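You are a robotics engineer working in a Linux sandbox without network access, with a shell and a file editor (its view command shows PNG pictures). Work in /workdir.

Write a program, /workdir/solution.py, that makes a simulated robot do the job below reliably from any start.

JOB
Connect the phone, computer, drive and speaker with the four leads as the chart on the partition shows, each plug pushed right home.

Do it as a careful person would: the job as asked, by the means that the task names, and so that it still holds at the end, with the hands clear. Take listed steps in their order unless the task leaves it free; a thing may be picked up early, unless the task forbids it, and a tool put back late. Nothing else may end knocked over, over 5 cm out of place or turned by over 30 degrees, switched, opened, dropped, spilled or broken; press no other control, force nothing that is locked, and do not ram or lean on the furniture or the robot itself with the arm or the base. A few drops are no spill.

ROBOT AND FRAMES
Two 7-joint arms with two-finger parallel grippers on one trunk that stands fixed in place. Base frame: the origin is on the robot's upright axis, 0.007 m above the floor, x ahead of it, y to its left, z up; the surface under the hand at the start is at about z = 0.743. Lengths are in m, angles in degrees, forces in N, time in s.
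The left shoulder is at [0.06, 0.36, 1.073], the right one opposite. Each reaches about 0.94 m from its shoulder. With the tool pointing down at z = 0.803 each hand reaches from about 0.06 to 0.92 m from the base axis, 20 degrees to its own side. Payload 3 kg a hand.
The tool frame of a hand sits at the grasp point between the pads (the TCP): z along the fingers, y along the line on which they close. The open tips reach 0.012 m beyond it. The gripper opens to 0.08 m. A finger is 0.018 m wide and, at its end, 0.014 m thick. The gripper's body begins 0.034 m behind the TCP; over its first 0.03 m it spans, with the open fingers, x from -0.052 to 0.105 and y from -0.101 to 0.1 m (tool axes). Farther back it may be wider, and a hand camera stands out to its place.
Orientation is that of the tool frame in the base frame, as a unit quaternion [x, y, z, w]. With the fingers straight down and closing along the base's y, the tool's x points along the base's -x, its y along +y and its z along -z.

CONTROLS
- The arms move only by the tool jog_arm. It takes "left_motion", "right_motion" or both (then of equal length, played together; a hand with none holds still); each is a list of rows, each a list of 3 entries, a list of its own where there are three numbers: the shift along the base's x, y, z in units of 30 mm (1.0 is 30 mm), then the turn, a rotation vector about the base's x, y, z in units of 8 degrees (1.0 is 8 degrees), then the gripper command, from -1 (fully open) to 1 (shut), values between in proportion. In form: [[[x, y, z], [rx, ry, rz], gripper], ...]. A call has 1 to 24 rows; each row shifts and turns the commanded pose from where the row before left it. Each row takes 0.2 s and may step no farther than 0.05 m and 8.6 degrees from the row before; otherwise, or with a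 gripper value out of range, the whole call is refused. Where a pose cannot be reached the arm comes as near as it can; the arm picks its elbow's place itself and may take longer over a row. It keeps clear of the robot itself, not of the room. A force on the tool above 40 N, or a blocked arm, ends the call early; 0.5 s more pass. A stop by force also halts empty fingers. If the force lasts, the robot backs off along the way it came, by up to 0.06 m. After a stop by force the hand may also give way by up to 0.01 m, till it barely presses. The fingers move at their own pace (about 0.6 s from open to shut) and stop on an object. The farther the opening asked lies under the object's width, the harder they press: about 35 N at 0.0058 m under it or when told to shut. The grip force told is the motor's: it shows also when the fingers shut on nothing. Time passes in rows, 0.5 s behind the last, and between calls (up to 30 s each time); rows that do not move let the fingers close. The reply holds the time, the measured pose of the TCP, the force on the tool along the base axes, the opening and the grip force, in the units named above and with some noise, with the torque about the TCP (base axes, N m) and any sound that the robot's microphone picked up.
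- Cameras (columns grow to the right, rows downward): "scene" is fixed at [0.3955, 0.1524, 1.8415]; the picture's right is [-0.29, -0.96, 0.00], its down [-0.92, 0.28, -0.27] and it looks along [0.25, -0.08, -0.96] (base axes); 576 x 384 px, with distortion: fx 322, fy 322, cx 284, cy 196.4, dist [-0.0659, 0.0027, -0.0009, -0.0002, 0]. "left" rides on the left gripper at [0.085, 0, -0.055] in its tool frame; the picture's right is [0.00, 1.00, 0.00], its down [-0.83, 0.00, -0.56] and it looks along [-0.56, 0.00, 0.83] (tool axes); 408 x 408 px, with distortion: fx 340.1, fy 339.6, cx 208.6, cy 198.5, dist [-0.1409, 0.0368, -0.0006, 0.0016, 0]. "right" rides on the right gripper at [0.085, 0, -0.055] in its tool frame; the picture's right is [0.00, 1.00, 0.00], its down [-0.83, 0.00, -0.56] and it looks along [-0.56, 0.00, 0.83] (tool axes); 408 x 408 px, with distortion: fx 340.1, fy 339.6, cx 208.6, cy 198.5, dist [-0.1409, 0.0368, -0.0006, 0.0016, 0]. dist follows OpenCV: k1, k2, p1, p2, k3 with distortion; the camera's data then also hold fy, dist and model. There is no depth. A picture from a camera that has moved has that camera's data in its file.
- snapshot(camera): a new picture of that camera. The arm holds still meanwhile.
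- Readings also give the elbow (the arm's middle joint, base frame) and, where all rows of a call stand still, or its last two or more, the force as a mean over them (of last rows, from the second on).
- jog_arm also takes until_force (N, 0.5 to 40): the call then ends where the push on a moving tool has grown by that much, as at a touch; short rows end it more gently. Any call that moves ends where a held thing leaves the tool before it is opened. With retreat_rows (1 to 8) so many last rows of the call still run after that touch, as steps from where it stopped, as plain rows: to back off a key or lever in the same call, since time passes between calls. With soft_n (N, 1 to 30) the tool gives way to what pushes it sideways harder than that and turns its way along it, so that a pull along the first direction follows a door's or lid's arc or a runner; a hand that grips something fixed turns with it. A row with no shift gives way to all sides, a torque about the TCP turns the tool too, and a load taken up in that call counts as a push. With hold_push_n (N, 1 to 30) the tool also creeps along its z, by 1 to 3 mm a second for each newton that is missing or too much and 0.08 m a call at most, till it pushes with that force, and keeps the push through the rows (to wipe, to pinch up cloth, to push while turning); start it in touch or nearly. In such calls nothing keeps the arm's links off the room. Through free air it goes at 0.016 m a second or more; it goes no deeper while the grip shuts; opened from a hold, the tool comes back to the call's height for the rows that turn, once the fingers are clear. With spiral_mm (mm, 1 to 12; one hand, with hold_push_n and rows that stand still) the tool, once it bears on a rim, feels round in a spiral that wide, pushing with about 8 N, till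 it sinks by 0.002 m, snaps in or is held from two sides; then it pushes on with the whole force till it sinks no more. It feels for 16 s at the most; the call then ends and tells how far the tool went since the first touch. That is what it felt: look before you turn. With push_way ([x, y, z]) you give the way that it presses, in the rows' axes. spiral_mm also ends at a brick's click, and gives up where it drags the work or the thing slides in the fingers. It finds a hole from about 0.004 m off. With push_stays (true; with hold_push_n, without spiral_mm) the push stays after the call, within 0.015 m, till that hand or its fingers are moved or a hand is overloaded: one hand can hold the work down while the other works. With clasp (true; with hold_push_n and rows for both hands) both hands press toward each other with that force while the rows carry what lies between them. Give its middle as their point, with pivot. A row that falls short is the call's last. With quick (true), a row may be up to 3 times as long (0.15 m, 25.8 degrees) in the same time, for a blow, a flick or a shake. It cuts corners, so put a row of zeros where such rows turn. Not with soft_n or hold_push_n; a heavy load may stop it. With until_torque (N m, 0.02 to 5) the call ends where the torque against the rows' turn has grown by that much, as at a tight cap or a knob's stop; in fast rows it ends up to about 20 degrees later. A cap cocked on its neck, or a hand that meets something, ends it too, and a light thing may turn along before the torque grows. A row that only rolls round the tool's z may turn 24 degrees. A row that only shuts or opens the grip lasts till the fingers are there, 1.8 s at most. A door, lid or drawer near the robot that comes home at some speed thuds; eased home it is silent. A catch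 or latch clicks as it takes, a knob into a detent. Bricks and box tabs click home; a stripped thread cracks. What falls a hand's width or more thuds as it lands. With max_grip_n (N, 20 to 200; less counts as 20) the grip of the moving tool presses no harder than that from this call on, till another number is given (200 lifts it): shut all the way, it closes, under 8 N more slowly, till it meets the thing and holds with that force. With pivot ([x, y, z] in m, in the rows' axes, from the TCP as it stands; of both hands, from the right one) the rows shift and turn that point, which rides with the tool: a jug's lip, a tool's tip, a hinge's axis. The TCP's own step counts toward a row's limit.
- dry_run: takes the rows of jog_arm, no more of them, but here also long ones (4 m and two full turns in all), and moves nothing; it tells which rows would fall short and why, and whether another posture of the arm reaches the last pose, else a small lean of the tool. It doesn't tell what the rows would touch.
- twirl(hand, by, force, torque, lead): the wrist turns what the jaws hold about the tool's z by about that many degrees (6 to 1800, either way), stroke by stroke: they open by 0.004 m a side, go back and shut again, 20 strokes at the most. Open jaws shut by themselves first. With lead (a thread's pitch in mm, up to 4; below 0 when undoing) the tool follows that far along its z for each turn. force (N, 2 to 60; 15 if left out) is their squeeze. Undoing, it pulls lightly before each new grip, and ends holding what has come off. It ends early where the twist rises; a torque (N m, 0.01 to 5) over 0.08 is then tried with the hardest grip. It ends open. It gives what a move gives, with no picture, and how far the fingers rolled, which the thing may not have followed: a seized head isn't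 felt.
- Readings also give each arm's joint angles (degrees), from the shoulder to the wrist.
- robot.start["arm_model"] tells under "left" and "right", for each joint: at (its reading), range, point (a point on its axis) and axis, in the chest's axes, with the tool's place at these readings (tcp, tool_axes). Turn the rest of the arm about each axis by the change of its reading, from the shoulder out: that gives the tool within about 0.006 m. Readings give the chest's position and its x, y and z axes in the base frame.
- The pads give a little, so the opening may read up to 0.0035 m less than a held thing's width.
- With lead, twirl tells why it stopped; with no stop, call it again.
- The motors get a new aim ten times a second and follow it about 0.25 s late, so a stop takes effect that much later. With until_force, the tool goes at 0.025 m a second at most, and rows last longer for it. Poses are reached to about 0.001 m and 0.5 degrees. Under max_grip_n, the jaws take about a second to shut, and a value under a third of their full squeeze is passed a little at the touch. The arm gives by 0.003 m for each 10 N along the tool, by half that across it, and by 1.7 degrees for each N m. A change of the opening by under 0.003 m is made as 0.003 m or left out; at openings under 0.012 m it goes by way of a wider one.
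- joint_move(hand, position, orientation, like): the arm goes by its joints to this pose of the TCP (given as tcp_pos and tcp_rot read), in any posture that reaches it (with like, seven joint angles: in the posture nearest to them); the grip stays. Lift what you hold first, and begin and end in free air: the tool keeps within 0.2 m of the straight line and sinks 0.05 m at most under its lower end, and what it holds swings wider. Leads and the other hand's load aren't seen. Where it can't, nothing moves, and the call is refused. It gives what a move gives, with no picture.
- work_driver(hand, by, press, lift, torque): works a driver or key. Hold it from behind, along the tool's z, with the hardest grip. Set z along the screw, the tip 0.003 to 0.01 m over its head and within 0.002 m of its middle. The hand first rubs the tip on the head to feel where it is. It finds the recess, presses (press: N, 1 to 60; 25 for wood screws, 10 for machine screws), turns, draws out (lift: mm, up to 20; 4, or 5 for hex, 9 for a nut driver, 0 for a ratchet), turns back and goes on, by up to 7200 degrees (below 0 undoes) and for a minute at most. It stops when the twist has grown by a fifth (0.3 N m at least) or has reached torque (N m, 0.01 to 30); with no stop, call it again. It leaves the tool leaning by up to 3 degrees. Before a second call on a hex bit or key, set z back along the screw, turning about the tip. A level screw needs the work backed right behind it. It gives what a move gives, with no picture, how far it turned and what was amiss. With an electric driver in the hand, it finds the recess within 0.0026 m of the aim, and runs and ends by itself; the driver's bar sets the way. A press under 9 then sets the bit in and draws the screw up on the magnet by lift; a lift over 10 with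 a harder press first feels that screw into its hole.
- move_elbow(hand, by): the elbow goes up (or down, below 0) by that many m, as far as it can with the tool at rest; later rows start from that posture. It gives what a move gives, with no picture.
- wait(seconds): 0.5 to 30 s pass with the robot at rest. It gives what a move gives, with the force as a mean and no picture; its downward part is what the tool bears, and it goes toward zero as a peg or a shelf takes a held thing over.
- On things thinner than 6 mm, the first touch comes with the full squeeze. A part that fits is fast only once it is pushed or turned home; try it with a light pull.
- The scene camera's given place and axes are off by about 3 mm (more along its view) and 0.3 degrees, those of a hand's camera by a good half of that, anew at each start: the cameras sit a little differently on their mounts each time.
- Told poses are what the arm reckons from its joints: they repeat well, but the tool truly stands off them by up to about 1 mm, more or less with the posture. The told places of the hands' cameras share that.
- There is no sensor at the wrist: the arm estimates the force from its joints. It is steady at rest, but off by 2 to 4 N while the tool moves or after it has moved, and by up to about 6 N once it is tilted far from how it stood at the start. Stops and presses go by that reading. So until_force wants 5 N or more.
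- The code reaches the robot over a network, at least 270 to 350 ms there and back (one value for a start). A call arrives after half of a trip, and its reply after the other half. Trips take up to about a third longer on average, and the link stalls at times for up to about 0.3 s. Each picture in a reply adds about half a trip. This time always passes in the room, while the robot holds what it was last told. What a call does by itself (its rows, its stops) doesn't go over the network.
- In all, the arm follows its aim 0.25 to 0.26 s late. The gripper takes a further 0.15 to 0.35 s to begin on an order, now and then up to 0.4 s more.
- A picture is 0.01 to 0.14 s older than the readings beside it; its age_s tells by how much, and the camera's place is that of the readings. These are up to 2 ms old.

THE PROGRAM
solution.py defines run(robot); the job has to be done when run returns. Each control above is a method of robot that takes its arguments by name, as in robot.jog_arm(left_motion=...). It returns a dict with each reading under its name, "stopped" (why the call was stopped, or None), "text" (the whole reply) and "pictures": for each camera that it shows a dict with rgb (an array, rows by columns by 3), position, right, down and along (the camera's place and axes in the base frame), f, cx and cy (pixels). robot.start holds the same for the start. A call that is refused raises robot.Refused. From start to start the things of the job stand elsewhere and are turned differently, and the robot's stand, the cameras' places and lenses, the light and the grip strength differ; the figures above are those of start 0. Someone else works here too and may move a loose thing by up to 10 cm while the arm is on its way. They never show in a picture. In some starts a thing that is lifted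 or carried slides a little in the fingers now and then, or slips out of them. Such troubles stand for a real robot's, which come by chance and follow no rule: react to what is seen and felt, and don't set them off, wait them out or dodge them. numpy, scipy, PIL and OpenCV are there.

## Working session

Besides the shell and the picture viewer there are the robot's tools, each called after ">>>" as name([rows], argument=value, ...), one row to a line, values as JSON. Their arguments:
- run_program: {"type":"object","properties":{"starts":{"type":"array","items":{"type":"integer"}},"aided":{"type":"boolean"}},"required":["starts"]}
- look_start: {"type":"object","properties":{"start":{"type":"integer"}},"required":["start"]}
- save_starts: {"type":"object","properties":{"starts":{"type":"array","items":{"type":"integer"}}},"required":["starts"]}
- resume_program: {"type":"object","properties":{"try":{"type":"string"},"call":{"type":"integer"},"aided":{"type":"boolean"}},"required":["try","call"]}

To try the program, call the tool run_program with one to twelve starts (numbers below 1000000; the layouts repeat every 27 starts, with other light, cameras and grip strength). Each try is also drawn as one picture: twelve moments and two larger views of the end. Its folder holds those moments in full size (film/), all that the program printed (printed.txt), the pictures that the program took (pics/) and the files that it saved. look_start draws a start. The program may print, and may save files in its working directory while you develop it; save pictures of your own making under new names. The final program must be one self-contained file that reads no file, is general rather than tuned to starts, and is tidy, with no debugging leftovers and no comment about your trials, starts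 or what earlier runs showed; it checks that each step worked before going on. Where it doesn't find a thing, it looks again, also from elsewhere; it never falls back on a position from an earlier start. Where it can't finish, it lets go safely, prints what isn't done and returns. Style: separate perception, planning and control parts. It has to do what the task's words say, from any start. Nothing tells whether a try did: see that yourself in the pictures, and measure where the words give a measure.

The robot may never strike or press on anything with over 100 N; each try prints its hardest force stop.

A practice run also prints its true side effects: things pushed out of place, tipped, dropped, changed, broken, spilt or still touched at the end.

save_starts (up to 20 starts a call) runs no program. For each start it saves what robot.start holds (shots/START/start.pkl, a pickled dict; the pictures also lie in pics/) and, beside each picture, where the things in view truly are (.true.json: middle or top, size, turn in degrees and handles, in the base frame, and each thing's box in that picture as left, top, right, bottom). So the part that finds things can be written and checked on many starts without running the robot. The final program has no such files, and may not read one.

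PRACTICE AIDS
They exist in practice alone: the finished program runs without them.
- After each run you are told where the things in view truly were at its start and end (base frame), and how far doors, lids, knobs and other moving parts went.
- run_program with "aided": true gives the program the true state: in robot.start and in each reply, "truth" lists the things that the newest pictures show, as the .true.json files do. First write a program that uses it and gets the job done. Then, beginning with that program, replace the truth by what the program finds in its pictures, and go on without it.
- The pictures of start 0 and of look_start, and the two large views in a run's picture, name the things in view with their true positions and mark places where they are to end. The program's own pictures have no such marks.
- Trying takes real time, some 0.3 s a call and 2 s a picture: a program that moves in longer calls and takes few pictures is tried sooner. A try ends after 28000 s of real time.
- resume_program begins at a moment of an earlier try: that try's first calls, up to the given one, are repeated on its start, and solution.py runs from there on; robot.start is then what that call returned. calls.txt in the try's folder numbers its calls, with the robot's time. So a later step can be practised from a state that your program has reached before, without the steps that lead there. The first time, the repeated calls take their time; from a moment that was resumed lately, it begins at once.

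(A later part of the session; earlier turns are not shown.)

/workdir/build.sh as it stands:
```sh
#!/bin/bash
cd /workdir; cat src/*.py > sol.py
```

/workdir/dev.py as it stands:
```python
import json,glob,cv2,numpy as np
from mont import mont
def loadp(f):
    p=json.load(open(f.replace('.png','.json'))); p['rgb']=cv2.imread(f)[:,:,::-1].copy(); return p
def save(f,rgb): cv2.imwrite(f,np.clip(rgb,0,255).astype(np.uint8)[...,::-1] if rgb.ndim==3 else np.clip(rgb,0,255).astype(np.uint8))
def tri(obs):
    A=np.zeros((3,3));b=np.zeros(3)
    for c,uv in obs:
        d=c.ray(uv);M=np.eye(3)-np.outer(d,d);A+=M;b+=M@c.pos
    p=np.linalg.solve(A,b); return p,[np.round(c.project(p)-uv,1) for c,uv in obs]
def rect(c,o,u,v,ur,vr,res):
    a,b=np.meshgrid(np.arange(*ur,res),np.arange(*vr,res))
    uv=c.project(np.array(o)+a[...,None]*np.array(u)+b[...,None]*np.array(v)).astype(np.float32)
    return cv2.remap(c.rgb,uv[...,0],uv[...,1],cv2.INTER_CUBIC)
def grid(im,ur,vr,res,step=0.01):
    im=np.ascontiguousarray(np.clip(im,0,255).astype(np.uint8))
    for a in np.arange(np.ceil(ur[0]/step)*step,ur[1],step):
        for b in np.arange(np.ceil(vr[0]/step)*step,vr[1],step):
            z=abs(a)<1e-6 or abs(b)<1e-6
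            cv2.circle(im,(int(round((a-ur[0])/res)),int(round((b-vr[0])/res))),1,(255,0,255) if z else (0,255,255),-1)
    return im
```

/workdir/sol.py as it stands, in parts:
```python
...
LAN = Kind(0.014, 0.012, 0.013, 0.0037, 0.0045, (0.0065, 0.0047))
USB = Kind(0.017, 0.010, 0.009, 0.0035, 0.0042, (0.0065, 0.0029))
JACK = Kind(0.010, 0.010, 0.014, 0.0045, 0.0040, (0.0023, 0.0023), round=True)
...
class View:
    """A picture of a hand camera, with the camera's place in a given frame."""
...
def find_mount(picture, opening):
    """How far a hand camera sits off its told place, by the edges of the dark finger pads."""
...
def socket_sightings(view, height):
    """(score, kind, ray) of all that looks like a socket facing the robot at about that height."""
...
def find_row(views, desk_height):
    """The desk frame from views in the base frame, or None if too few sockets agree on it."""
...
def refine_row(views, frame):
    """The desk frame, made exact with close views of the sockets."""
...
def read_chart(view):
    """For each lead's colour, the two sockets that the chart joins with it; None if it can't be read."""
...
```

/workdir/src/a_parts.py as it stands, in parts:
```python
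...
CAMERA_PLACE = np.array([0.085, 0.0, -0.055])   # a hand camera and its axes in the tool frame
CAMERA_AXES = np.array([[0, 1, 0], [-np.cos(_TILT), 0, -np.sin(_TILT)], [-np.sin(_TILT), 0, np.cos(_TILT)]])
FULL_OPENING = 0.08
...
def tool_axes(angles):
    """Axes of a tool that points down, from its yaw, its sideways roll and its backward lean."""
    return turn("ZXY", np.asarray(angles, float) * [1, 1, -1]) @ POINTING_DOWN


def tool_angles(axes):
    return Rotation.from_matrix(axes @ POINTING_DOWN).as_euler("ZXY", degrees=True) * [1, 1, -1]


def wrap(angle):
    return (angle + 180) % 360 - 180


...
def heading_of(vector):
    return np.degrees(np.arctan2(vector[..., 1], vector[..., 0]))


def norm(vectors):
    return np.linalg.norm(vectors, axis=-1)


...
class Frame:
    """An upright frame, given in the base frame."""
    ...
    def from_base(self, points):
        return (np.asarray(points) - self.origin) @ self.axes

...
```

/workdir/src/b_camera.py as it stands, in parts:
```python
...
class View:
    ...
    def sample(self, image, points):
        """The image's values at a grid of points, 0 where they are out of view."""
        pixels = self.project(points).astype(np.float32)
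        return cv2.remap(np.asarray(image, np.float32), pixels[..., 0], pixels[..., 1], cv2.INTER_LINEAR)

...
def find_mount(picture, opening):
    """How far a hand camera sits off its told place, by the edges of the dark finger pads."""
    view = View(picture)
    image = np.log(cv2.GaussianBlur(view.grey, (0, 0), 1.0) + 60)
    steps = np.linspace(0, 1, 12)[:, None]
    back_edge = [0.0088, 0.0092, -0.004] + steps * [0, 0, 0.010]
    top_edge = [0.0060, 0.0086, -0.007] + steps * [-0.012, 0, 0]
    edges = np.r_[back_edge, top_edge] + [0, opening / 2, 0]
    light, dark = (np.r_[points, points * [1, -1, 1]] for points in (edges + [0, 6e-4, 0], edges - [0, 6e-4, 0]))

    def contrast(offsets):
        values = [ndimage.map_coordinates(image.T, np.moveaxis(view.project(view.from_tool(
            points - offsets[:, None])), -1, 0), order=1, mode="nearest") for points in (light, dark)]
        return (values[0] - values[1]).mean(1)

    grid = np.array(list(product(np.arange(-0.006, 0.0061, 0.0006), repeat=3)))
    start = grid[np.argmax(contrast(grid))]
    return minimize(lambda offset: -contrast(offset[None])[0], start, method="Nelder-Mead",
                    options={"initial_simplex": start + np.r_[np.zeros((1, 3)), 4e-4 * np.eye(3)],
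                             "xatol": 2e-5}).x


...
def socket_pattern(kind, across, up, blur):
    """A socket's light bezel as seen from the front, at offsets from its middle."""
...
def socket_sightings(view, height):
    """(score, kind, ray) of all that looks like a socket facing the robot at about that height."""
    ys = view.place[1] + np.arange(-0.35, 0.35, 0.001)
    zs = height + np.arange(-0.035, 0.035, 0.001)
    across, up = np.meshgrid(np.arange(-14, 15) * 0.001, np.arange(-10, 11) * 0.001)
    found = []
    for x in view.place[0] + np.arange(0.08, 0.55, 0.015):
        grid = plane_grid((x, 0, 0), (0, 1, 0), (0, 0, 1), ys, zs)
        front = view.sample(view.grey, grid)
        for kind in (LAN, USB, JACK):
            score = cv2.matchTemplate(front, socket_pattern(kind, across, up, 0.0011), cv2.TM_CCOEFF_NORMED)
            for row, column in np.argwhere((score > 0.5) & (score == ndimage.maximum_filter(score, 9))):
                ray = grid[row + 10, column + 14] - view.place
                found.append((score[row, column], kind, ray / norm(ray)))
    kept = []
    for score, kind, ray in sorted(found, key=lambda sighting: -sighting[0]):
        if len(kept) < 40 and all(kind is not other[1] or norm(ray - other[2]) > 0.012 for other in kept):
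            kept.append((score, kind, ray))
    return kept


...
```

View /workdir/tmp/a.png

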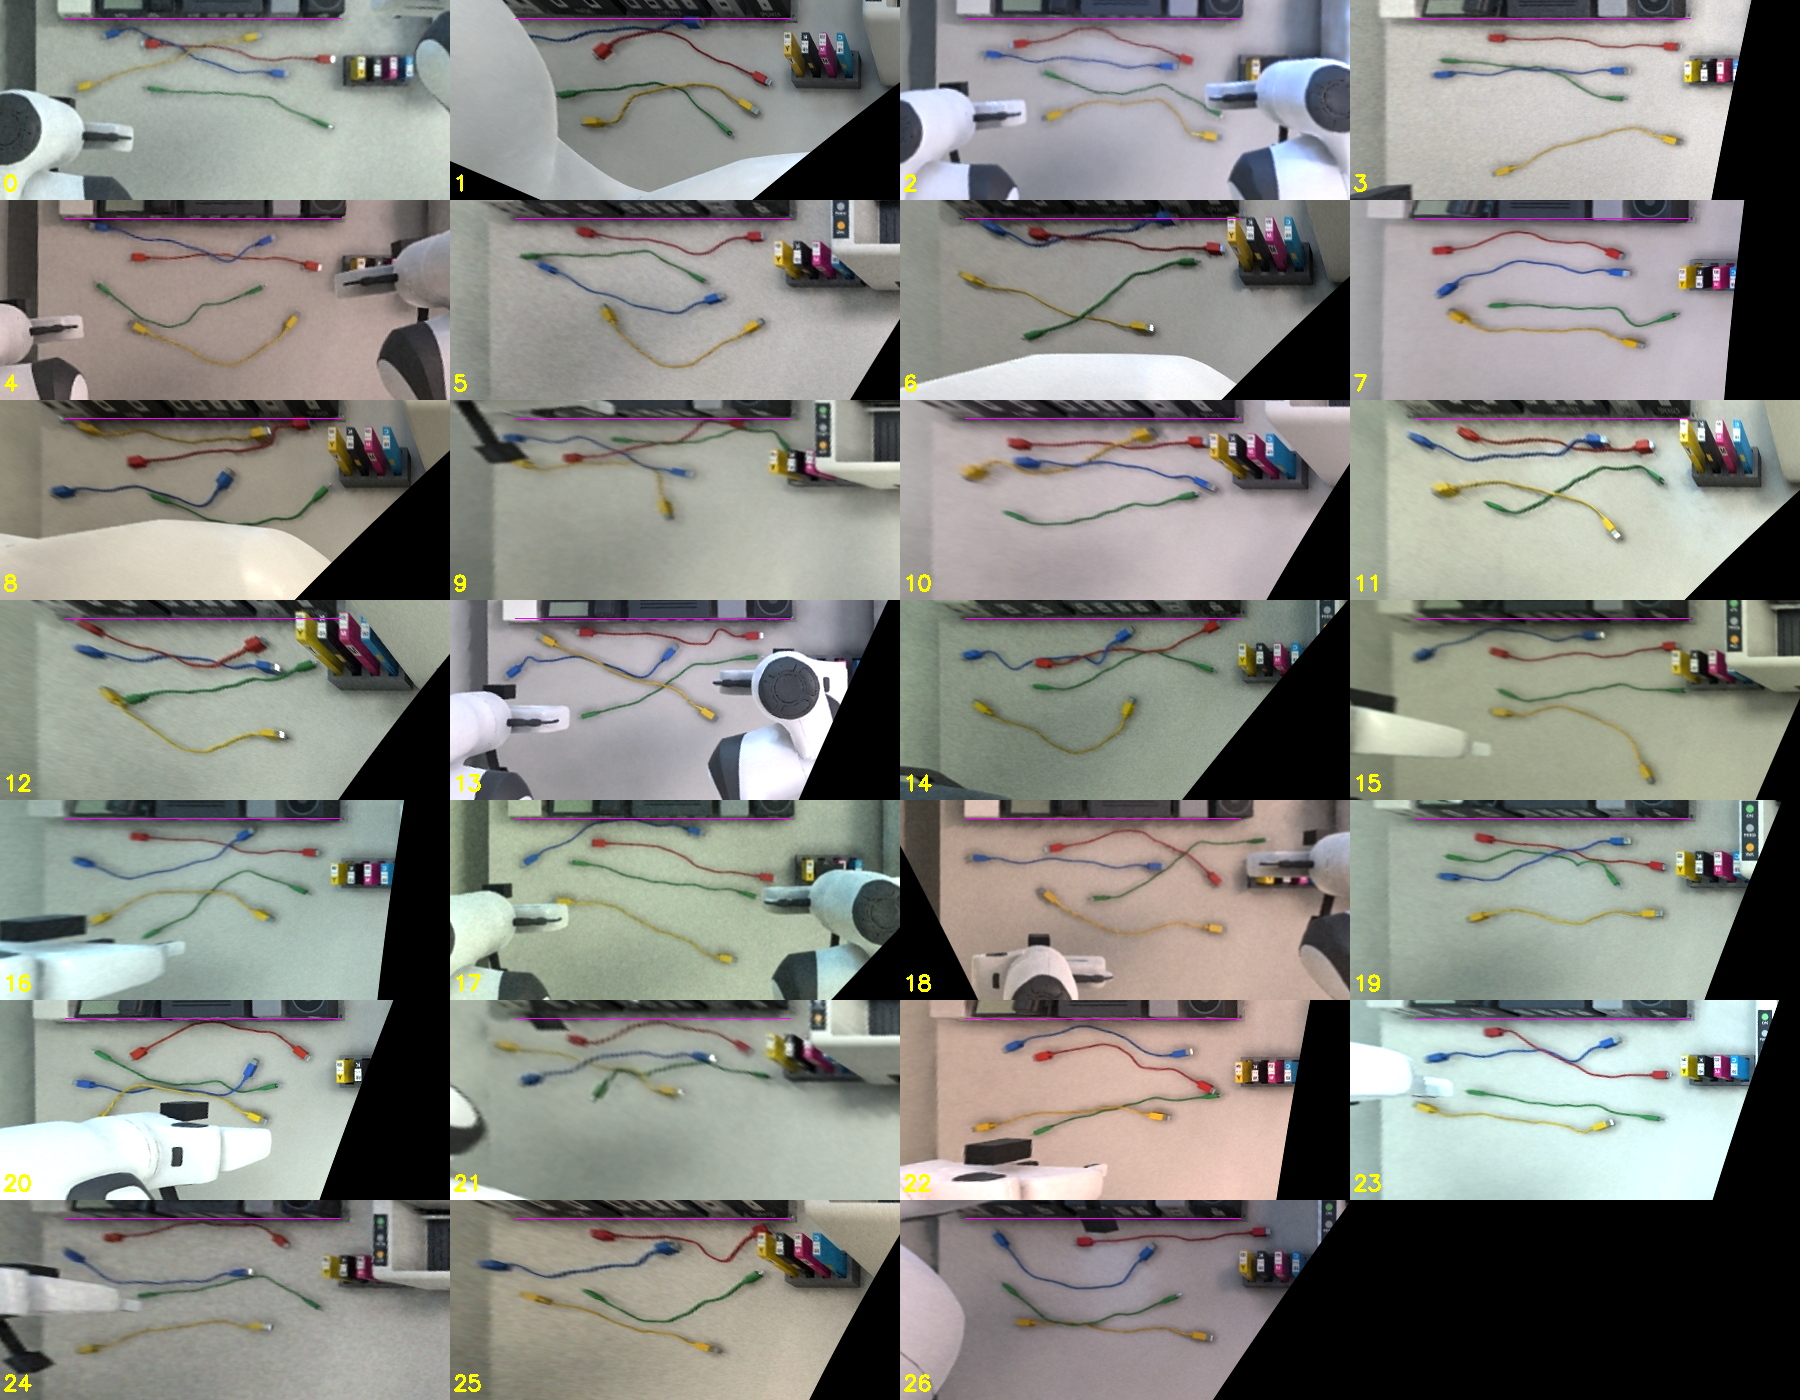

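View /workdir/tmp/m.png

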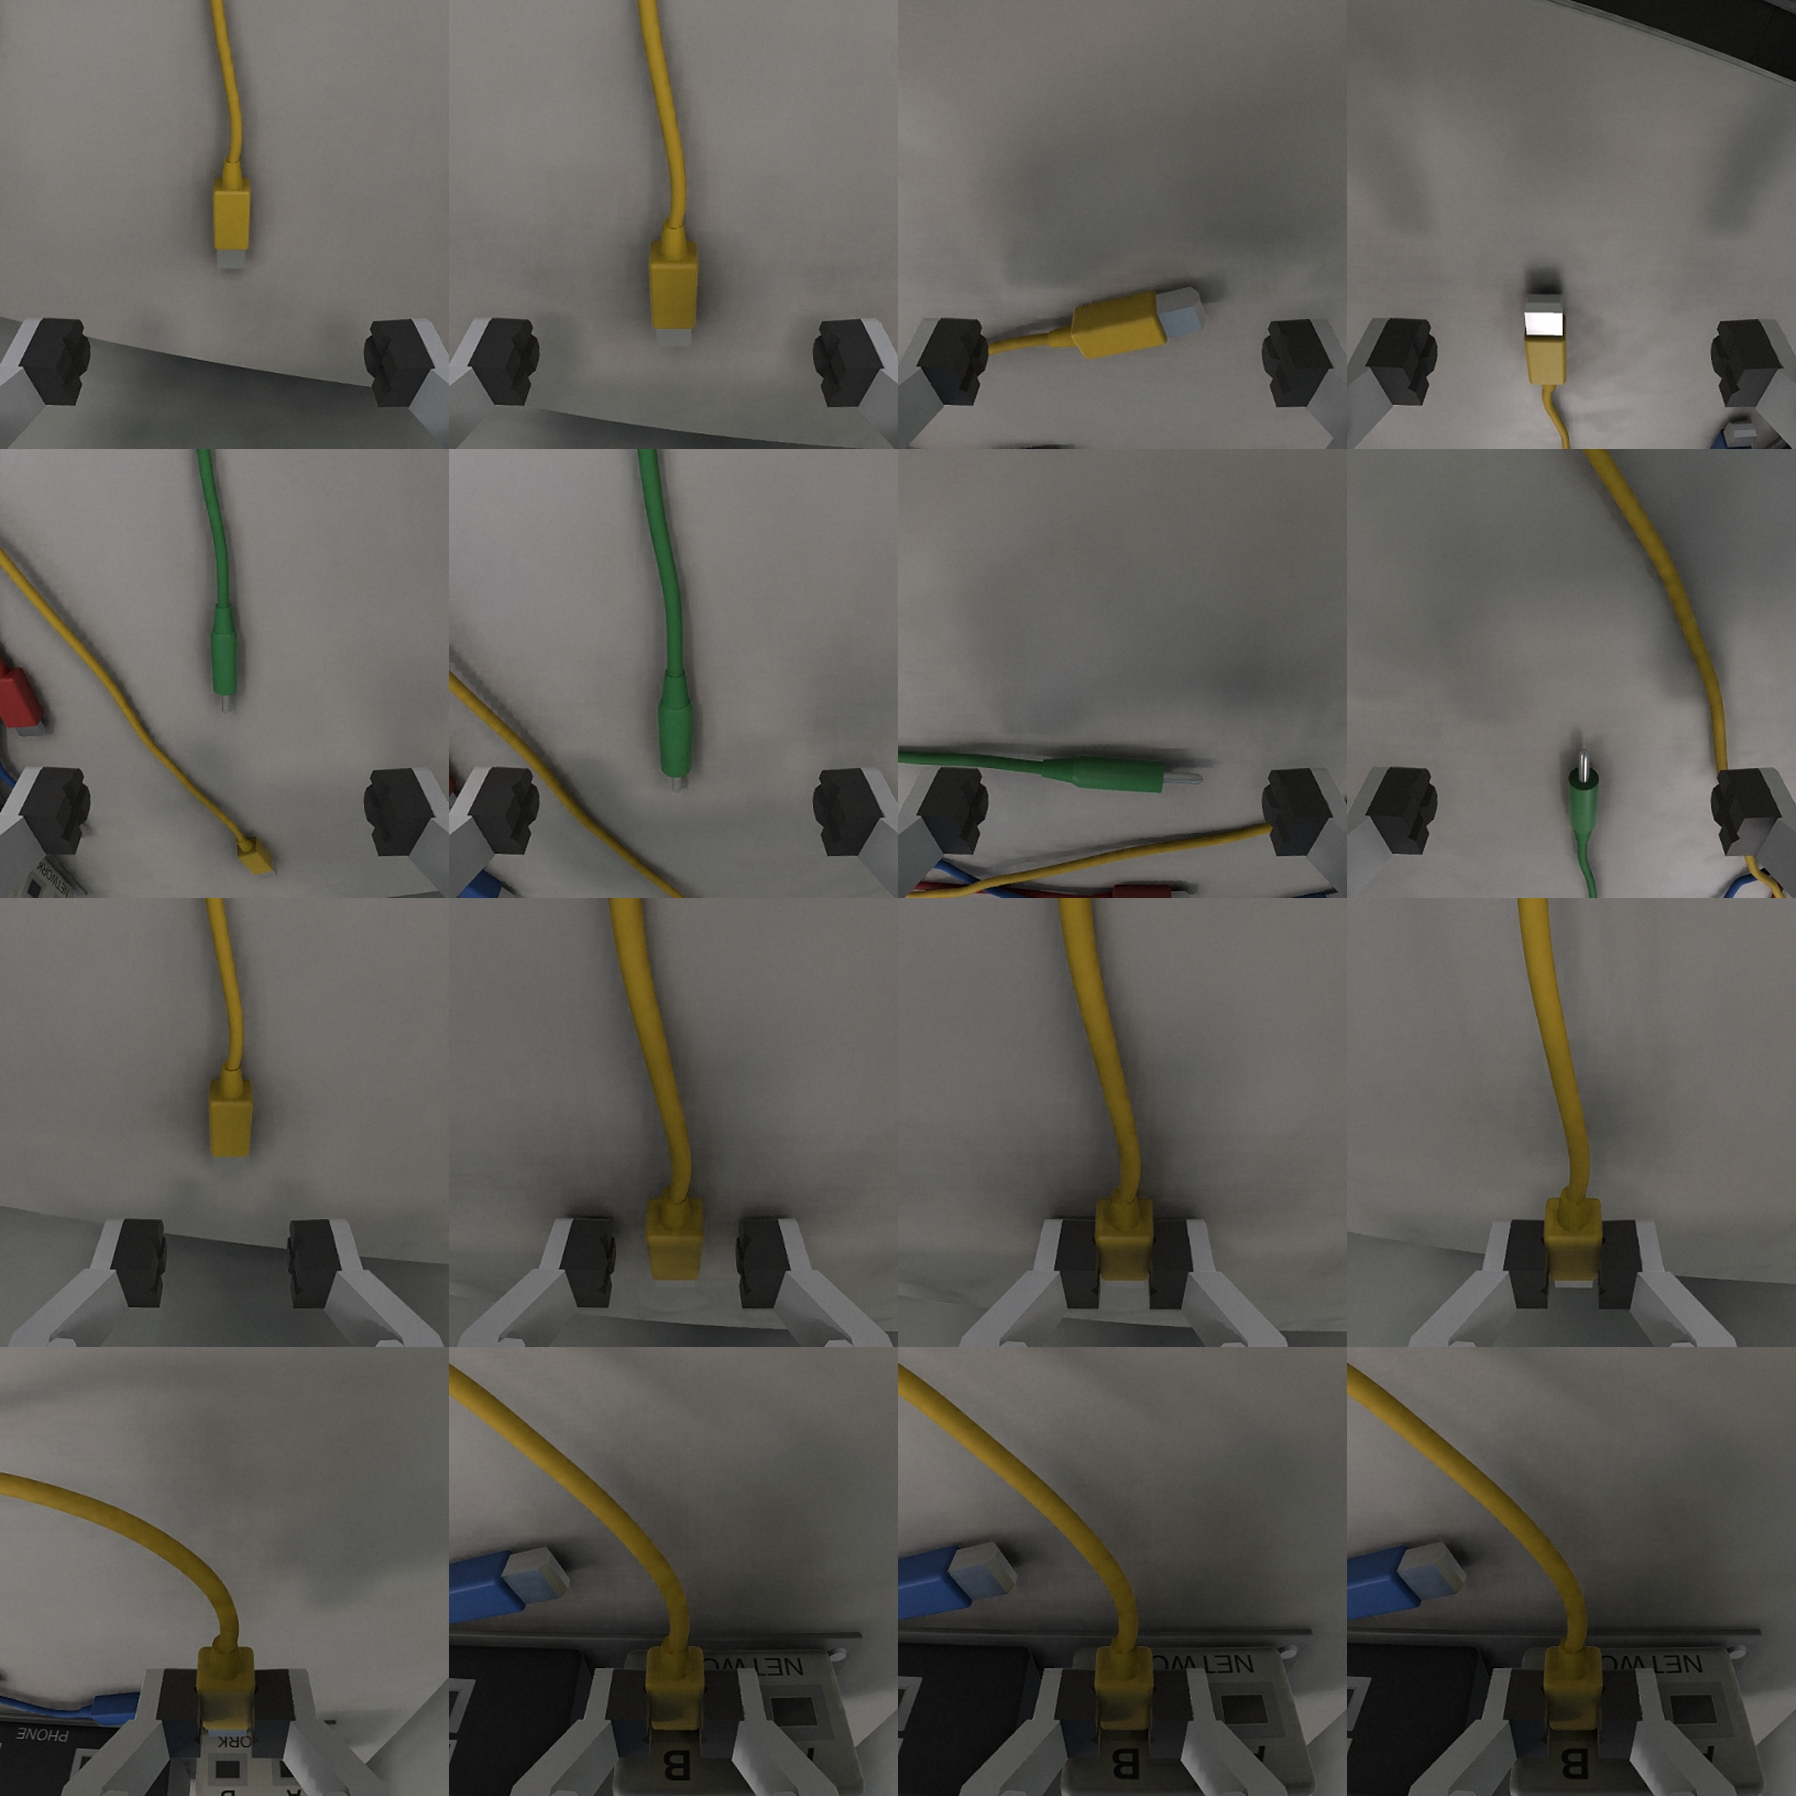

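```bash
cd /workdir && ./build.sh && cat > t_row.py <<'E'
from sol import *
import pickle,glob,time,json
np.set_printoptions(suppress=True,precision=1,linewidth=200)
for s in list(range(29))+[31,54]:
    d=pickle.load(open(f'shots/{s}/start.pkl','rb'));t=time.time()
    M={k:find_mount(d['pictures'][k],d[k+'_grip_width'])+[0,0,.0021] for k in ('left','right')}
    th=[t_ for c in ['scene','left','right'] for t_ in json.load(open(f'shots/{s}/pics/000_{c}.true.json'))['things'] if 'plug' in t_['name']]
    zt=np.median([t_['foot_top_z'][0] for t_ in th])
    f=find_row([View(d['pictures'][k],mount=M[k]) for k in M],0.75)
    print(s,M['left']*1000,M['right']*1000,f and (np.array(f.origin)*1000,round(f.yaw,2),round((f.origin[2]-zt)*1000,1)),'%.1f'%(time.time()-t))
E
python3 t_row.py; python3 -c "
import pickle;d=pickle.load(open('shots/3/start.pkl','rb'));print(d.keys());print(d['text'][:1500]); print({k:v for k,v in d['pictures']['left'].items() if k!='rgb'}); print(d['arm_model'])"
```

```text
0 [-0.8  1.   1.1] [ 0.4 -0.8  0.6] None 1.8
1 [-0.1  1.3 -1.8] [ 1.6 -0.5 -1.3] None 1.7
2 [ 0.   1.1 -0.8] [0.7 0.3 0.2] (array([748.3, -55.7, 739.4]), np.float64(-4.57), np.float64(-3.6)) 2.0
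3 [-1.9 -0.2 -1.5] [-1.3  1.6  2.1] None 1.8
4 [ 1.   3.2 -1.4] [-1.7  0.3  0. ] None 1.8
5 [2.6 1.3 0.3] [ 1.   0.  -0.4] None 1.8
6 [ 1.4 -0.4 -2. ] [-0.7 -1.  -1.3] None 2.0
7 [ 1.2 -0.5  0.1] [ 1.9 -0.7 -0.6] None 1.8
8 [-0.3 -1.9  1.4] [-0.   0.2 -0.2] None 1.7
9 [ 1.2 -0.4  1.5] [ 0.6 -0.6  0.6] None 1.8
10 [ 1.4  0.5 -3.7] [1.3 0.3 0.4] None 1.9
11 [ 2.3 -0.1 -0.9] [ 1.9 -0.6 -0.7] None 1.9
12 [-1.4  1.3 -1.3] [ 0.8 -0.8  0.1] None 1.8
13 [-0.5  0.4  1.5] [ 0.3 -0.3 -2.3] None 1.9
14 [-0.1  1.4  0.9] [-2.  -1.3 -0.6] None 1.9
15 [ 2.1 -0.5 -0.8] [ 0.1 -1.2 -1. ] None 2.0
16 [-0.7  2.3  0.8] [-0.8 -0.4  2.2] None 1.9
17 [-0.8  2.8  1.8] [-0.9 -1.3  4.4] (array([787.1, -58.9, 752.9]), np.float64(-1.11), np.float64(-3.1)) 1.8
18 [ 1.  -2.2 -0.8] [-0.2 -0.2 -0.8] (array([743.4,   2.1, 759.2]), np.float64(-0.07), np.float64(-0.8)) 1.8
19 [-0.3 -0.9 -0.9] [ 1.4 -0.6 -4.3] (array([736.2,  15.1, 749.3]), np.float64(1.77), np.float64(-3.7)) 1.7
20 [-1.5 -0.2  5.7] [ 0.2 -0.9 -2.4] (array([741.6,  29.1, 740.5]), np.float64(3.29), np.float64(-0.5)) 1.8
21 [ 1.5  0.2 -2. ] [-1.   0.2 -0.7] (array([761.7, -15.5, 752.2]), np.float64(-1.2), np.float64(-0.8)) 1.7
22 [ 1.  -0.4  1.7] [-0.1  1.5  0.3] None 1.7
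23 [ 0.8 -1.5  0.5] [-0.4  0.   0.4] None 1.7
24 [ 1.9 -0.2 -2.1] [ 0.   0.4 -0.6] None 1.8
25 [ 0.3  0.1 -3.6] [-0.2 -0.2 -0.6] None 1.8
26 [-0.3 -0.7  0.9] [-1.8  0.8  3.5] None 1.7
27 [ 0.3  0.5 -0.4] [-1.1  0.8  2.2] None 1.9
28 [-0.9 -0.3  3.4] [-2.3 -1.2  1.1] None 1.8
31 [-2.5  0.   3.5] [-2.1  0.9 -1. ] None 1.7
54 [-0.7  0.7 -1.4] [-0.9 -0.3 -1. ] None 1.8
dict_keys(['stopped', 'text', 'time_s', 'left_tcp_pos', 'left_tcp_rot', 'left_contact_force', 'left_wrist_torque', 'left_grip_width', 'left_grip_force', 'left_joint angles', 'left_elbow', 'right_tcp_pos', 'right_tcp_rot', 'right_contact_force', 'right_wrist_torque', 'right_grip_width', 'right_grip_force', 'right_joint angles', 'right_elbow', 'chest position', 'chest axes', 'pictures', 'arm_model'])
time_s: 0.0
left_tcp_pos: [0.562, 0.2922, 1.0249]
left_tcp_rot: [0.0, 1.0, 0.0, 0.0]
left_contact_force: [0.0, 0.0, 0.0]
left_wrist_torque: [0.0, 0.0, 0.0]
left_grip_width: 0.08
left_grip_force: 0.0
left_joint angles: [5.0, -3.9, 2.7, 130.4, 0.2, 53.5, 7.5]
left_elbow: [0.12, 0.3508, 1.3943]
right_tcp_pos: [0.5027, -0.1125, 1.0913]
right_tcp_rot: [0.0, 1.0, 0.0, 0.0]
right_contact_force: [0.0, 0.0, 0.0]
right_wrist_torque: [0.0, 0.0, 0.0]
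right_grip_width: 0.08
right_grip_force: 0.0
right_joint angles: [23.1, -7.8, 5.9, 124.4, 0.9, 63.3, 28.5]
right_elbow: [0.092, -0.337, 1.3971]
chest position: [0.0002, -0.0001, 1.0731]
chest axes: [[1.0, 0.0, 0.0], [0.0, 1.0, 0.0], [0.0, 0.0, 1.0]]
{'position': array([0.4768, 0.293 , 1.0795]), 'right': array([7.e-04, 1.e+00, 2.e-04]), 'down': array([ 8.280e-01, -7.000e-04,  5.607e-01]), 'along': array([ 5.607e-01, -2.000e-04, -8.280e-01]), 'f': 340.1, 'cx': 208.6, 'cy': 198.5, 'fy': 339.6, 'dist': array([-0.1409,  0.0368, -0.0006,  0.0016,  0.    ]), 'model': 'radial', 'age_s': 0.049}
{'left': {'at': [4.97, -3.94, 2.69, 130.42, 0.22, 53.51, 7.53], 'range': [[-164.0, 164.0], [-99.0, 99.0], [-164.0, 164.0], [6.0, 174.0], [-164.0, 164.0], [-33.0, 179.0], [-209.0, 119.0]], 'point': [[0.06, 0.36, 0.0], [0.06, 0.36, 0.0], [0.0384, 0.3619, 0.3153], [0.12, 0.3509, 0.3209], [0.4746, 0.3038, 0.1589], [0.4746, 0.3038, 0.1589], [0.5619, 0.2923, 0.0519]], 'axis': [[0.0, 0.0, -1.0], [0.0867, 0.9962, 0.0], [0.0684, -0.006, -0.9976], [0.1332, 0.9911, 0.0032], [-0.7971, 0.1052, 0.5947], [0.1309, 0.9914, 0.0001], [0.0, -0.0001, 1.0]], 'slides': [False, False, False, False, False, False, False], 'tcp': [0.5619, 0.2923, -0.0481], 'tool_axes': [[-1.0, -0.0002, 0.0], [-0.0002, 1.0, 0.0001], [0.0, 0.0001, -1.0]]}, 'right': {'at': [23.09, -7.79, 5.88, 124.43, 0.9, 63.33, 28.52], 'range': [[-164.0, 164.0], [-99.0, 99.0], [-164.0, 164.0], [6.0, 174.0], [-164.0, 164.0], [-33.0, 179.0], [-209.0, 119.0]], 'point': [[0.06, -0.36, 0.0], [0.06, -0.36, 0.0], [0.0206, -0.3768, 0.3131], [0.0921, -0.3371, 0.3242], [0.4255, -0.1545, 0.2255], [0.4255, -0.1545, 0.2255], [0.5028, -0.1125, 0.1184]], 'axis': [[0.0, 0.0, 1.0], [-0.3922, 0.9199, 0.0], [-0.1246, -0.0531, 0.9908], [-0.4834, 0.8753, -0.0139], [0.7851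, 0.4265, -0.4491], [-0.4773, 0.8788, 0.0002], [-0.0004, 0.0, -1.0]], 'slides': [False, False, False, False, False, False, False], 'tcp': [0.5028, -0.1125, 0.0184], 'tool_axes': [[-1.0, 0.0002, 0.0004], [0.0002, 1.0, 0.0], [-0.0004, 0.0, -1.0]]}}
```

```bash
cd /workdir && cat row0.py; python3 - <<'E'
from sol import *
import pickle
np.set_printoptions(suppress=True,precision=3,linewidth=200)
d=pickle.load(open('shots/3/start.pkl','rb'))
for k in ('left','right'):
    v=View(d['pictures'][k])
    for s,kind,ray in socket_sightings(v,.777)[:14]:
        print(k,round(s,2),kind.width,v.place+ray*(0.777-v.place[2])/ray[2])
print(pickle.load(open('rows.pkl','rb'))[3])
E
```

```text
from lib0 import *
from dev import *
from scipy.optimize import least_squares
from scipy import ndimage as ndi
SOCK=[('lan',.390),('lan',.354),('lan',.276),('lan',.206),('lan',.120),('usb',.078),('jack',.038),('jack',0),('usb',-.072),('jack',-.158)]
def template(kind,res,m=(0.0145,0.0105)):
    k=6; nu,nv=int(round(m[0]/res)),int(round(m[1]/res))
    u=(np.arange((2*nu+1)*k)+.5)/k-nu-.5; v=(np.arange((2*nv+1)*k)+.5)/k-nv-.5
    U,V=np.meshgrid(abs(u)*res,abs(v)*res)
    hole={'lan':(U<.0065)&(V<.0047),'usb':(U<.0065)&(V<.0029),'jack':np.hypot(U,V)<.0023}[kind]
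    t=((U<.011)&(V<.009)&~hole).astype(np.float32)
    return cv2.GaussianBlur(cv2.resize(t,(2*nu+1,2*nv+1),interpolation=cv2.INTER_AREA),(0,0),0.8)
def sample(c,img,P):
    q=(P-c.pos)@c.R.T; uv=c.project(P).astype(np.float32)
    ok=(q[...,2]>0.01)&(np.hypot(q[...,0],q[...,1])<1.2*q[...,2]); uv[~ok]=-10
    return cv2.remap(img,uv[...,0],uv[...,1],cv2.INTER_LINEAR)
def peaks(c):
    g=c.rgb.astype(np.float32).mean(2); out=[]
    ys=np.arange(c.pos[1]-.35,c.pos[1]+.35,.001); zs=np.arange(.78-.035,.78+.035,.001)
    Y,Z=np.meshgrid(ys,zs)
    for x in np.arange(.6,.92,.015):
        im=sample(c,g,np.stack([x+0*Y,Y,Z],-1))
        for k in ['lan','usb','jack']:
            t=template(k,.001); s=cv2.matchTemplate(im,t,cv2.TM_CCOEFF_NORMED)
            for i,j in zip(*np.nonzero((s>.5)&(s==ndi.maximum_filter(s,9)))):
                p=np.array([x,ys[j+t.shape[1]//2],zs[i+t.shape[0]//2]]); d=p-c.pos
                out.append((s[i,j],k,c.pos,d/np.linalg.norm(d)))
    out.sort(key=lambda a:-a[0]); keep=[]
    for o in out:
        if all(o[1]!=q[1] or np.linalg.norm(o[3]-q[3])>.012 for q in keep): keep.append(o)
    return keep[:40]
def fit(cs):
    pk=sum([peaks(c) for c in cs],[])
    sc=np.array([p[0] for p in pk]);O=np.array([p[2] for p in pk]);D=np.array([p[3] for p in pk])
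    same=np.array([[p[1]==k for k,_ in SOCK] for p in pk]); off=np.array([o for _,o in SOCK])
    best=(0,)
    for z in np.arange(.764,.796,.004):
        P=(O+D*((z-O[:,2])/D[:,2])[:,None])[:,:2]
        for yaw in np.arange(-12,12.1,1):
            Q=P@rz(yaw)[:2,:2]
            i,j=np.nonzero(same); V=Q[i]-np.c_[0*j,off[j]]
            w=np.exp(-((V[:,None]-V[None])**2).sum(-1)/2/.003**2)*(sc[i]-.45)
            k=w.sum(1).argmax()
            if w[k].sum()>best[0]: m=np.linalg.norm(V-V[k],axis=1)<.007; best=(w[k].sum(),np.r_[rz(yaw)[:2,:2]@V[k],z,yaw],i[m],j[m])
    _,x,i,j=best
    f=lambda x:np.cross(x[:3]+off[j,None]*rz(x[3])[:,1]-O[i],D[i]).ravel()
    r=least_squares(f,x,loss='soft_l1',f_scale=.001)
    return r.x,best[0],sorted(j),np.abs(r.fun).max()
if __name__=='__main__':
    out={}
    for s in range(27):
        d=pickle.load(open(f'shots/{s}/start.pkl','rb'))
        x,sc,j,e=fit([Cam(d['pictures'][k]) for k in ['left','right']]); out[s]=x
        print(s,np.round(x,3),round(sc,2),''.join(map(str,j)),round(e*1000,1))
    pickle.dump(out,open('rows.pkl','wb'))
left 1.0 0.014 [0.584 0.504 0.777]
left 1.0 0.014 [0.591 0.518 0.777]
left 1.0 0.017 [0.58  0.505 0.777]
left 1.0 0.017 [0.587 0.512 0.777]
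left 1.0 0.01 [0.579 0.503 0.777]
left 1.0 0.01 [0.586 0.511 0.777]
left 1.0 0.017 [0.605 0.518 0.777]
left 1.0 0.017 [0.609 0.536 0.777]
left 1.0 0.014 [0.62  0.531 0.777]
left 1.0 0.017 [0.617 0.527 0.777]
left 1.0 0.01 [0.617 0.521 0.777]
left 1.0 0.01 [0.626 0.531 0.777]
left 1.0 0.014 [0.656 0.532 0.777]
left 1.0 0.014 [0.656 0.551 0.777]
right 1.0 0.014 [0.546 0.142 0.777]
right 1.0 0.014 [0.548 0.154 0.777]
right 1.0 0.014 [0.642 0.173 0.777]
right 1.0 0.014 [0.689 0.195 0.777]
right 1.0 0.017 [0.684 0.189 0.777]
right 1.0 0.01 [0.689 0.196 0.777]
right 1.0 0.014 [0.706 0.2   0.777]
right 1.0 0.017 [0.732 0.208 0.777]
right 1.0 0.017 [0.744 0.214 0.777]
right 1.0 0.014 [0.77  0.218 0.777]
right 1.0 0.01 [0.775 0.219 0.777]
right 0.98 0.014 [0.745 0.22  0.777]
right 0.96 0.01 [ 0.771 -0.032  0.777]
right 0.95 0.01 [0.774 0.006 0.777]
[ 0.773 -0.032  0.776 -3.146]
```

```bash
cd /workdir && python3 - <<'E'
import re
s=open('src/b_camera.py').read()
s=s.replace("""        front = view.sample(view.grey, grid)
        for kind in (LAN, USB, JACK):
            score = cv2.matchTemplate(front, socket_pattern(kind, across, up, 0.0011), cv2.TM_CCOEFF_NORMED)
""","""        front = view.sample(view.grey + 1, grid)
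        seen = ndimage.minimum_filter(front, across.shape)[10:-10, 14:-14] > 0
        for kind in (LAN, USB, JACK):
            score = seen * cv2.matchTemplate(front, socket_pattern(kind, across, up, 0.0011), cv2.TM_CCOEFF_NORMED)
""")
s=s.replace("[0.0088, 0.0092, -0.004]","[0.0088, 0.0092, -0.0019]").replace("[0.0060, 0.0086, -0.007]","[0.0060, 0.0086, -0.0049]")
open('src/b_camera.py','w').write(s)
E
sed -i 's/+\[0,0,.0021\]//' t_row.py; ./build.sh; python3 t_row.py
```

```text
0 [-0.8  1.   1.1] [ 0.4 -0.8  0.6] (array([688.6,  12.4, 741.2]), np.float64(2.53), np.float64(-1.8)) 1.5
1 [-0.1  1.3 -1.8] [ 1.6 -0.5 -1.3] (array([688. , -25.5, 740.8]), np.float64(-3.22), np.float64(-1.2)) 1.5
2 [ 0.   1.2 -0.8] [0.7 0.3 0.2] (array([748.6, -55.8, 739.5]), np.float64(-4.51), np.float64(-3.5)) 1.5
3 [-1.9 -0.2 -1.5] [-1.3  1.6  2.1] (array([778. , -28.7, 741.5]), np.float64(-2.69), np.float64(-4.5)) 1.5
4 [ 1.   3.2 -1.4] [-1.7  0.3  0. ] (array([766.7, -64.2, 748.1]), np.float64(-6.49), np.float64(-1.9)) 1.5
5 [2.6 1.3 0.3] [ 1.   0.  -0.4] (array([692.3, -70.5, 743.8]), np.float64(-2.9), np.float64(-1.2)) 1.5
6 [ 1.3 -0.3 -2. ] [-0.7 -1.  -1.3] (array([753.7, -57.4, 741. ]), np.float64(-4.41), np.float64(-1.0)) 1.5
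7 [ 1.2 -0.5  0.1] [ 1.9 -0.7 -0.6] (array([752.3, -94.4, 741.7]), np.float64(-5.49), np.float64(-1.3)) 1.5
8 [-0.2 -1.9  1.4] [-0.   0.2 -0.2] (array([676.4, -65.8, 746.2]), np.float64(-3.81), np.float64(0.2)) 1.5
9 [ 1.2 -0.4  1.5] [ 0.6 -0.6  0.6] (array([765.6, -64.1, 748.9]), np.float64(-4.57), np.float64(-1.1)) 1.5
10 [ 1.4  0.5 -3.7] [1.3 0.3 0.4] (array([686.6, -93.9, 749.6]), np.float64(-5.49), np.float64(-0.4)) 1.5
11 [ 2.3 -0.1 -0.9] [ 1.9 -0.6 -0.7] (array([770.3,  44.2, 748.6]), np.float64(5.81), np.float64(-3.4)) 1.4
12 [-1.4  1.3 -1.3] [ 0.8 -0.8  0.1] (array([669.4, -78.9, 741.4]), np.float64(-3.39), np.float64(-1.6)) 1.5
13 [-0.5  0.4  1.5] [ 0.3 -0.3 -2.3] (array([686.1,  -8.3, 758.5]), np.float64(1.05), np.float64(0.5)) 1.5
14 [-0.   1.4  0.9] [-2.  -1.3 -0.6] (array([738.8,  28.3, 754.6]), np.float64(1.69), np.float64(-0.4)) 1.5
15 [ 2.1 -0.5 -0.8] [ 0.2 -1.2 -1. ] (array([732.9, 116.8, 747.6]), np.float64(5.66), np.float64(-4.4)) 1.5
16 [-0.7  2.3  0.8] [-0.8 -0.4  2.2] (array([748.8,  -0.1, 738.5]), np.float64(2.3), np.float64(-3.5)) 1.5
17 [-0.8  2.8  1.9] [-0.9 -1.3  4.4] (array([787.3, -59. , 752.8]), np.float64(-1.09), np.float64(-3.2)) 1.5
18 [ 1.  -2.2 -0.8] [-0.2 -0.2 -0.8] (array([743.3,   2.3, 759.8]), np.float64(-0.03), np.float64(-0.2)) 1.5
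19 [-0.3 -0.9 -0.9] [ 1.4 -0.6 -4.3] (array([736.2,  15. , 749.2]), np.float64(1.78), np.float64(-3.8)) 1.7
20 [-1.4 -0.2  5.7] [ 0.2 -0.9 -2.4] (array([741.7,  28.9, 740.3]), np.float64(3.31), np.float64(-0.7)) 1.7
21 [ 1.5  0.2 -2. ] [-1.   0.2 -0.7] (array([761.7, -15.5, 752.2]), np.float64(-1.21), np.float64(-0.8)) 1.5
22 [ 1.  -0.4  1.7] [-0.1  1.5  0.3] (array([736.2,   6.8, 753.4]), np.float64(2.8), np.float64(-1.6)) 1.6
23 [ 0.8 -1.5  0.4] [-0.4  0.   0.4] (array([738.2, -84.2, 752.9]), np.float64(-5.28), np.float64(-1.1)) 1.6
24 [ 1.9 -0.2 -2.1] [ 0.   0.3 -0.7] (array([713.1,  18.5, 756.1]), np.float64(-2.55), np.float64(-1.9)) 1.5
25 [ 0.3  0.1 -3.6] [-0.2 -0.2 -0.6] (array([719.5,  82.4, 745.9]), np.float64(4.01), np.float64(-2.1)) 1.5
26 [-0.3 -0.7  0.9] [-1.8  0.8  3.4] (array([700.7,   1.9, 744.1]), np.float64(3.44), np.float64(-2.9)) 1.5
27 [ 0.3  0.5 -0.4] [-1.1  0.8  2.2] (array([689.5,  13.8, 743.5]), np.float64(2.72), np.float64(0.5)) 1.4
28 [-1.  -0.3  3.4] [-2.3 -1.2  1.1] (array([687.8, -25.1, 739.5]), np.float64(-3.28), np.float64(-2.5)) 1.4
31 [-2.5  0.   3.5] [-2.1  0.9 -1. ] (array([764.6, -62.3, 747.1]), np.float64(-6.79), np.float64(-2.9)) 1.6
54 [-0.7  0.7 -1.4] [-1.  -0.3 -1. ] (array([690.7,  13.2, 741.1]), np.float64(2.58), np.float64(-1.9)) 1.6
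```

```bash
cd /workdir && mkdir -p exp && cat > src/e_arms.py <<'E'


# ======================================================================================
# Control
# ======================================================================================


class Setback(Exception):
    """A step did not work out."""


class Arms:
    """Both arms, moved and read in a chosen frame."""

    def __init__(self, robot):
        self.robot, self.reply, self.frame = robot, robot.start, Frame()
        self.grips = {side: -1.0 for side in SIDES}
        self.mounts = {side: find_mount(robot.start["pictures"][side], self.opening(side)) for side in SIDES}

    def opening(self, side):
        return self.reply[f"{side}_grip_width"]

    def force(self, side):
        return np.array(self.reply[f"{side}_contact_force"]) @ self.frame.axes

    def shoulder(self, side):
        start = self.robot.start
        return self.frame.from_base(np.add(start["chest position"], start["arm_model"][side]["point"][0]))

    def pose(self, side):
        place = self.frame.from_base(self.reply[f"{side}_tcp_pos"])
        angles = tool_angles(self.frame.axes.T @ Rotation.from_quat(self.reply[f"{side}_tcp_rot"]).as_matrix())
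        angles[0] = wrist_yaw(side, self.shoulder(side), place, angles[0])
        return np.r_[place, angles]

    def view(self, side, picture):
        return View(picture, self.frame, self.mounts[side], self.opening(side))

    def look(self, side):
        return self.view(side, self.robot.snapshot(camera=side)["pictures"][side])

    def rows(self, side, path, step):
        poses = [self.pose(side)]
        for target in np.atleast_2d(path):
            change = target - poses[-1]
            count = int(max(norm(change[:3]) / step, norm(change[3:]) / 7)) + 1
            poses += list(np.linspace(poses[-1], target, count + 1)[1:])
        poses = np.array(poses)
        turned = Rotation.from_matrix(self.frame.axes @ tool_axes(poses[:, 3:]))
        shifts = np.diff(poses[:, :3], axis=0) @ self.frame.axes.T / 0.03
        turns = (turned[1:] * turned[:-1].inv()).as_rotvec(degrees=True) / 8
        return [[shift, rotation, self.grips[side]] for shift, rotation in zip(shifts.tolist(), turns.tolist())]

    def still(self, side):
        return [[0, 0, 0], [0, 0, 0], self.grips[side]]

    def jog(self, rows, **options):
        """Play the rows of one or both hands; False if that was stopped."""
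        count = max(map(len, rows.values()))
        rows = {side: own + [self.still(side)] * (count - len(own)) for side, own in rows.items()}
        for first in range(0, count, 24):
            motions = {f"{side}_motion": own[first:first + 24] for side, own in rows.items()}
            self.reply = self.robot.jog_arm(**motions, **options)
            if self.reply["stopped"]:
                return False
        return True

    def move(self, side, path, step=0.045, **options):
        return self.jog({side: self.rows(side, path, step)}, **options)

    def move_both(self, paths):
        return self.jog({side: self.rows(side, path, 0.045) for side, path in paths.items()})

    def shift(self, side, by, step=0.045, **options):
        return self.move(side, moved(self.pose(side), by), step, **options)

    def ask_opening(self, side, opening):
        """The opening that the fingers go to with the next move."""
        self.grips[side] = float(np.clip(1 - 2 * opening / FULL_OPENING, -1, 1))

    def grip(self, side, opening):
        self.ask_opening(side, opening)
        self.jog({side: [self.still(side)]})
        return self.opening(side)
E
cat >> src/a_parts.py <<'E'


SIDES = {"left": 1, "right": -1}


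def moved(pose, by):
    """A pose is a TCP's place and its tool's yaw, roll and lean."""
    return pose + np.r_[by, 0, 0, 0]


def wrist_yaw(side, shoulder, place, yaw):
    """That yaw, give or take a full turn, as the wrist of that arm comes to it."""
    middle = heading_of(place - shoulder) - 45 * SIDES[side]
    return middle + wrap(yaw - middle)


def looking_at(target, distance, yaw, lean):
    """The pose from which the hand's camera has the target in the middle of its picture."""
    axes = tool_axes((yaw, 0, lean))
    return np.r_[target - axes @ (CAMERA_PLACE + distance * CAMERA_AXES[2]), yaw, 0, lean]
E
cat > exp/s1.py <<'E'

import pickle
np.set_printoptions(suppress=True,precision=3,linewidth=200)
def run(robot):
    A=Arms(robot); D={}
    def look(tag,side):
        r=robot.snapshot(camera=side); D[tag+side]=(r['pictures'][side],r.get('truth'),A.opening(side))
        print(tag,side,A.reply['time_s'],A.pose(side),A.reply[side+'_joint angles'],A.frame.from_base(A.reply[side+'_elbow']),A.reply['stopped'])
        return A.view(side,r['pictures'][side])
    A.frame=find_row([A.view(s,robot.start['pictures'][s]) for s in SIDES],0.75)
    park={s:np.r_[A.shoulder(s)+[0.30,0,0.05],0,0,0] for s in SIDES}
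    A.move_both({'left':looking_at((0,.29,.027),.24,0,8),'right':looking_at((0,-.04,.027),.24,0,8)})
    f=refine_row([look('row',s) for s in SIDES],A.frame); print(A.frame,f)
    A.frame=f or A.frame
    A.move_both({'left':looking_at((-.13,.28,0),.47,0,-15),'right':looking_at((-.13,-.08,0),.47,0,-15)})
    [look('low',s) for s in SIDES]
    A.move_both({'left':looking_at((-.13,.09,0),.64,0,-20),'right':park['right']}); look('high','left')
    A.move_both({'right':looking_at((-.13,.09,0),.64,0,-20),'left':park['left']}); look('high','right')
    t=np.array([.36,-.02,.15])
    A.move('right',looking_at(t,.55,heading_of(t-A.shoulder('right')),38))
    w=read_chart(look('chart','right')); print(w and {c:[s.name for s in p] for c,p in w.items()})
    A.move('right',park['right']); print(A.reply['right_joint angles'])
    pickle.dump(dict(D=D,frame=(A.frame.origin,A.frame.yaw),mounts=A.mounts),open('data.pkl','wb'))
E
./build.sh; cat sol.py exp/s1.py > solution.py
```

```text
(no output)
```

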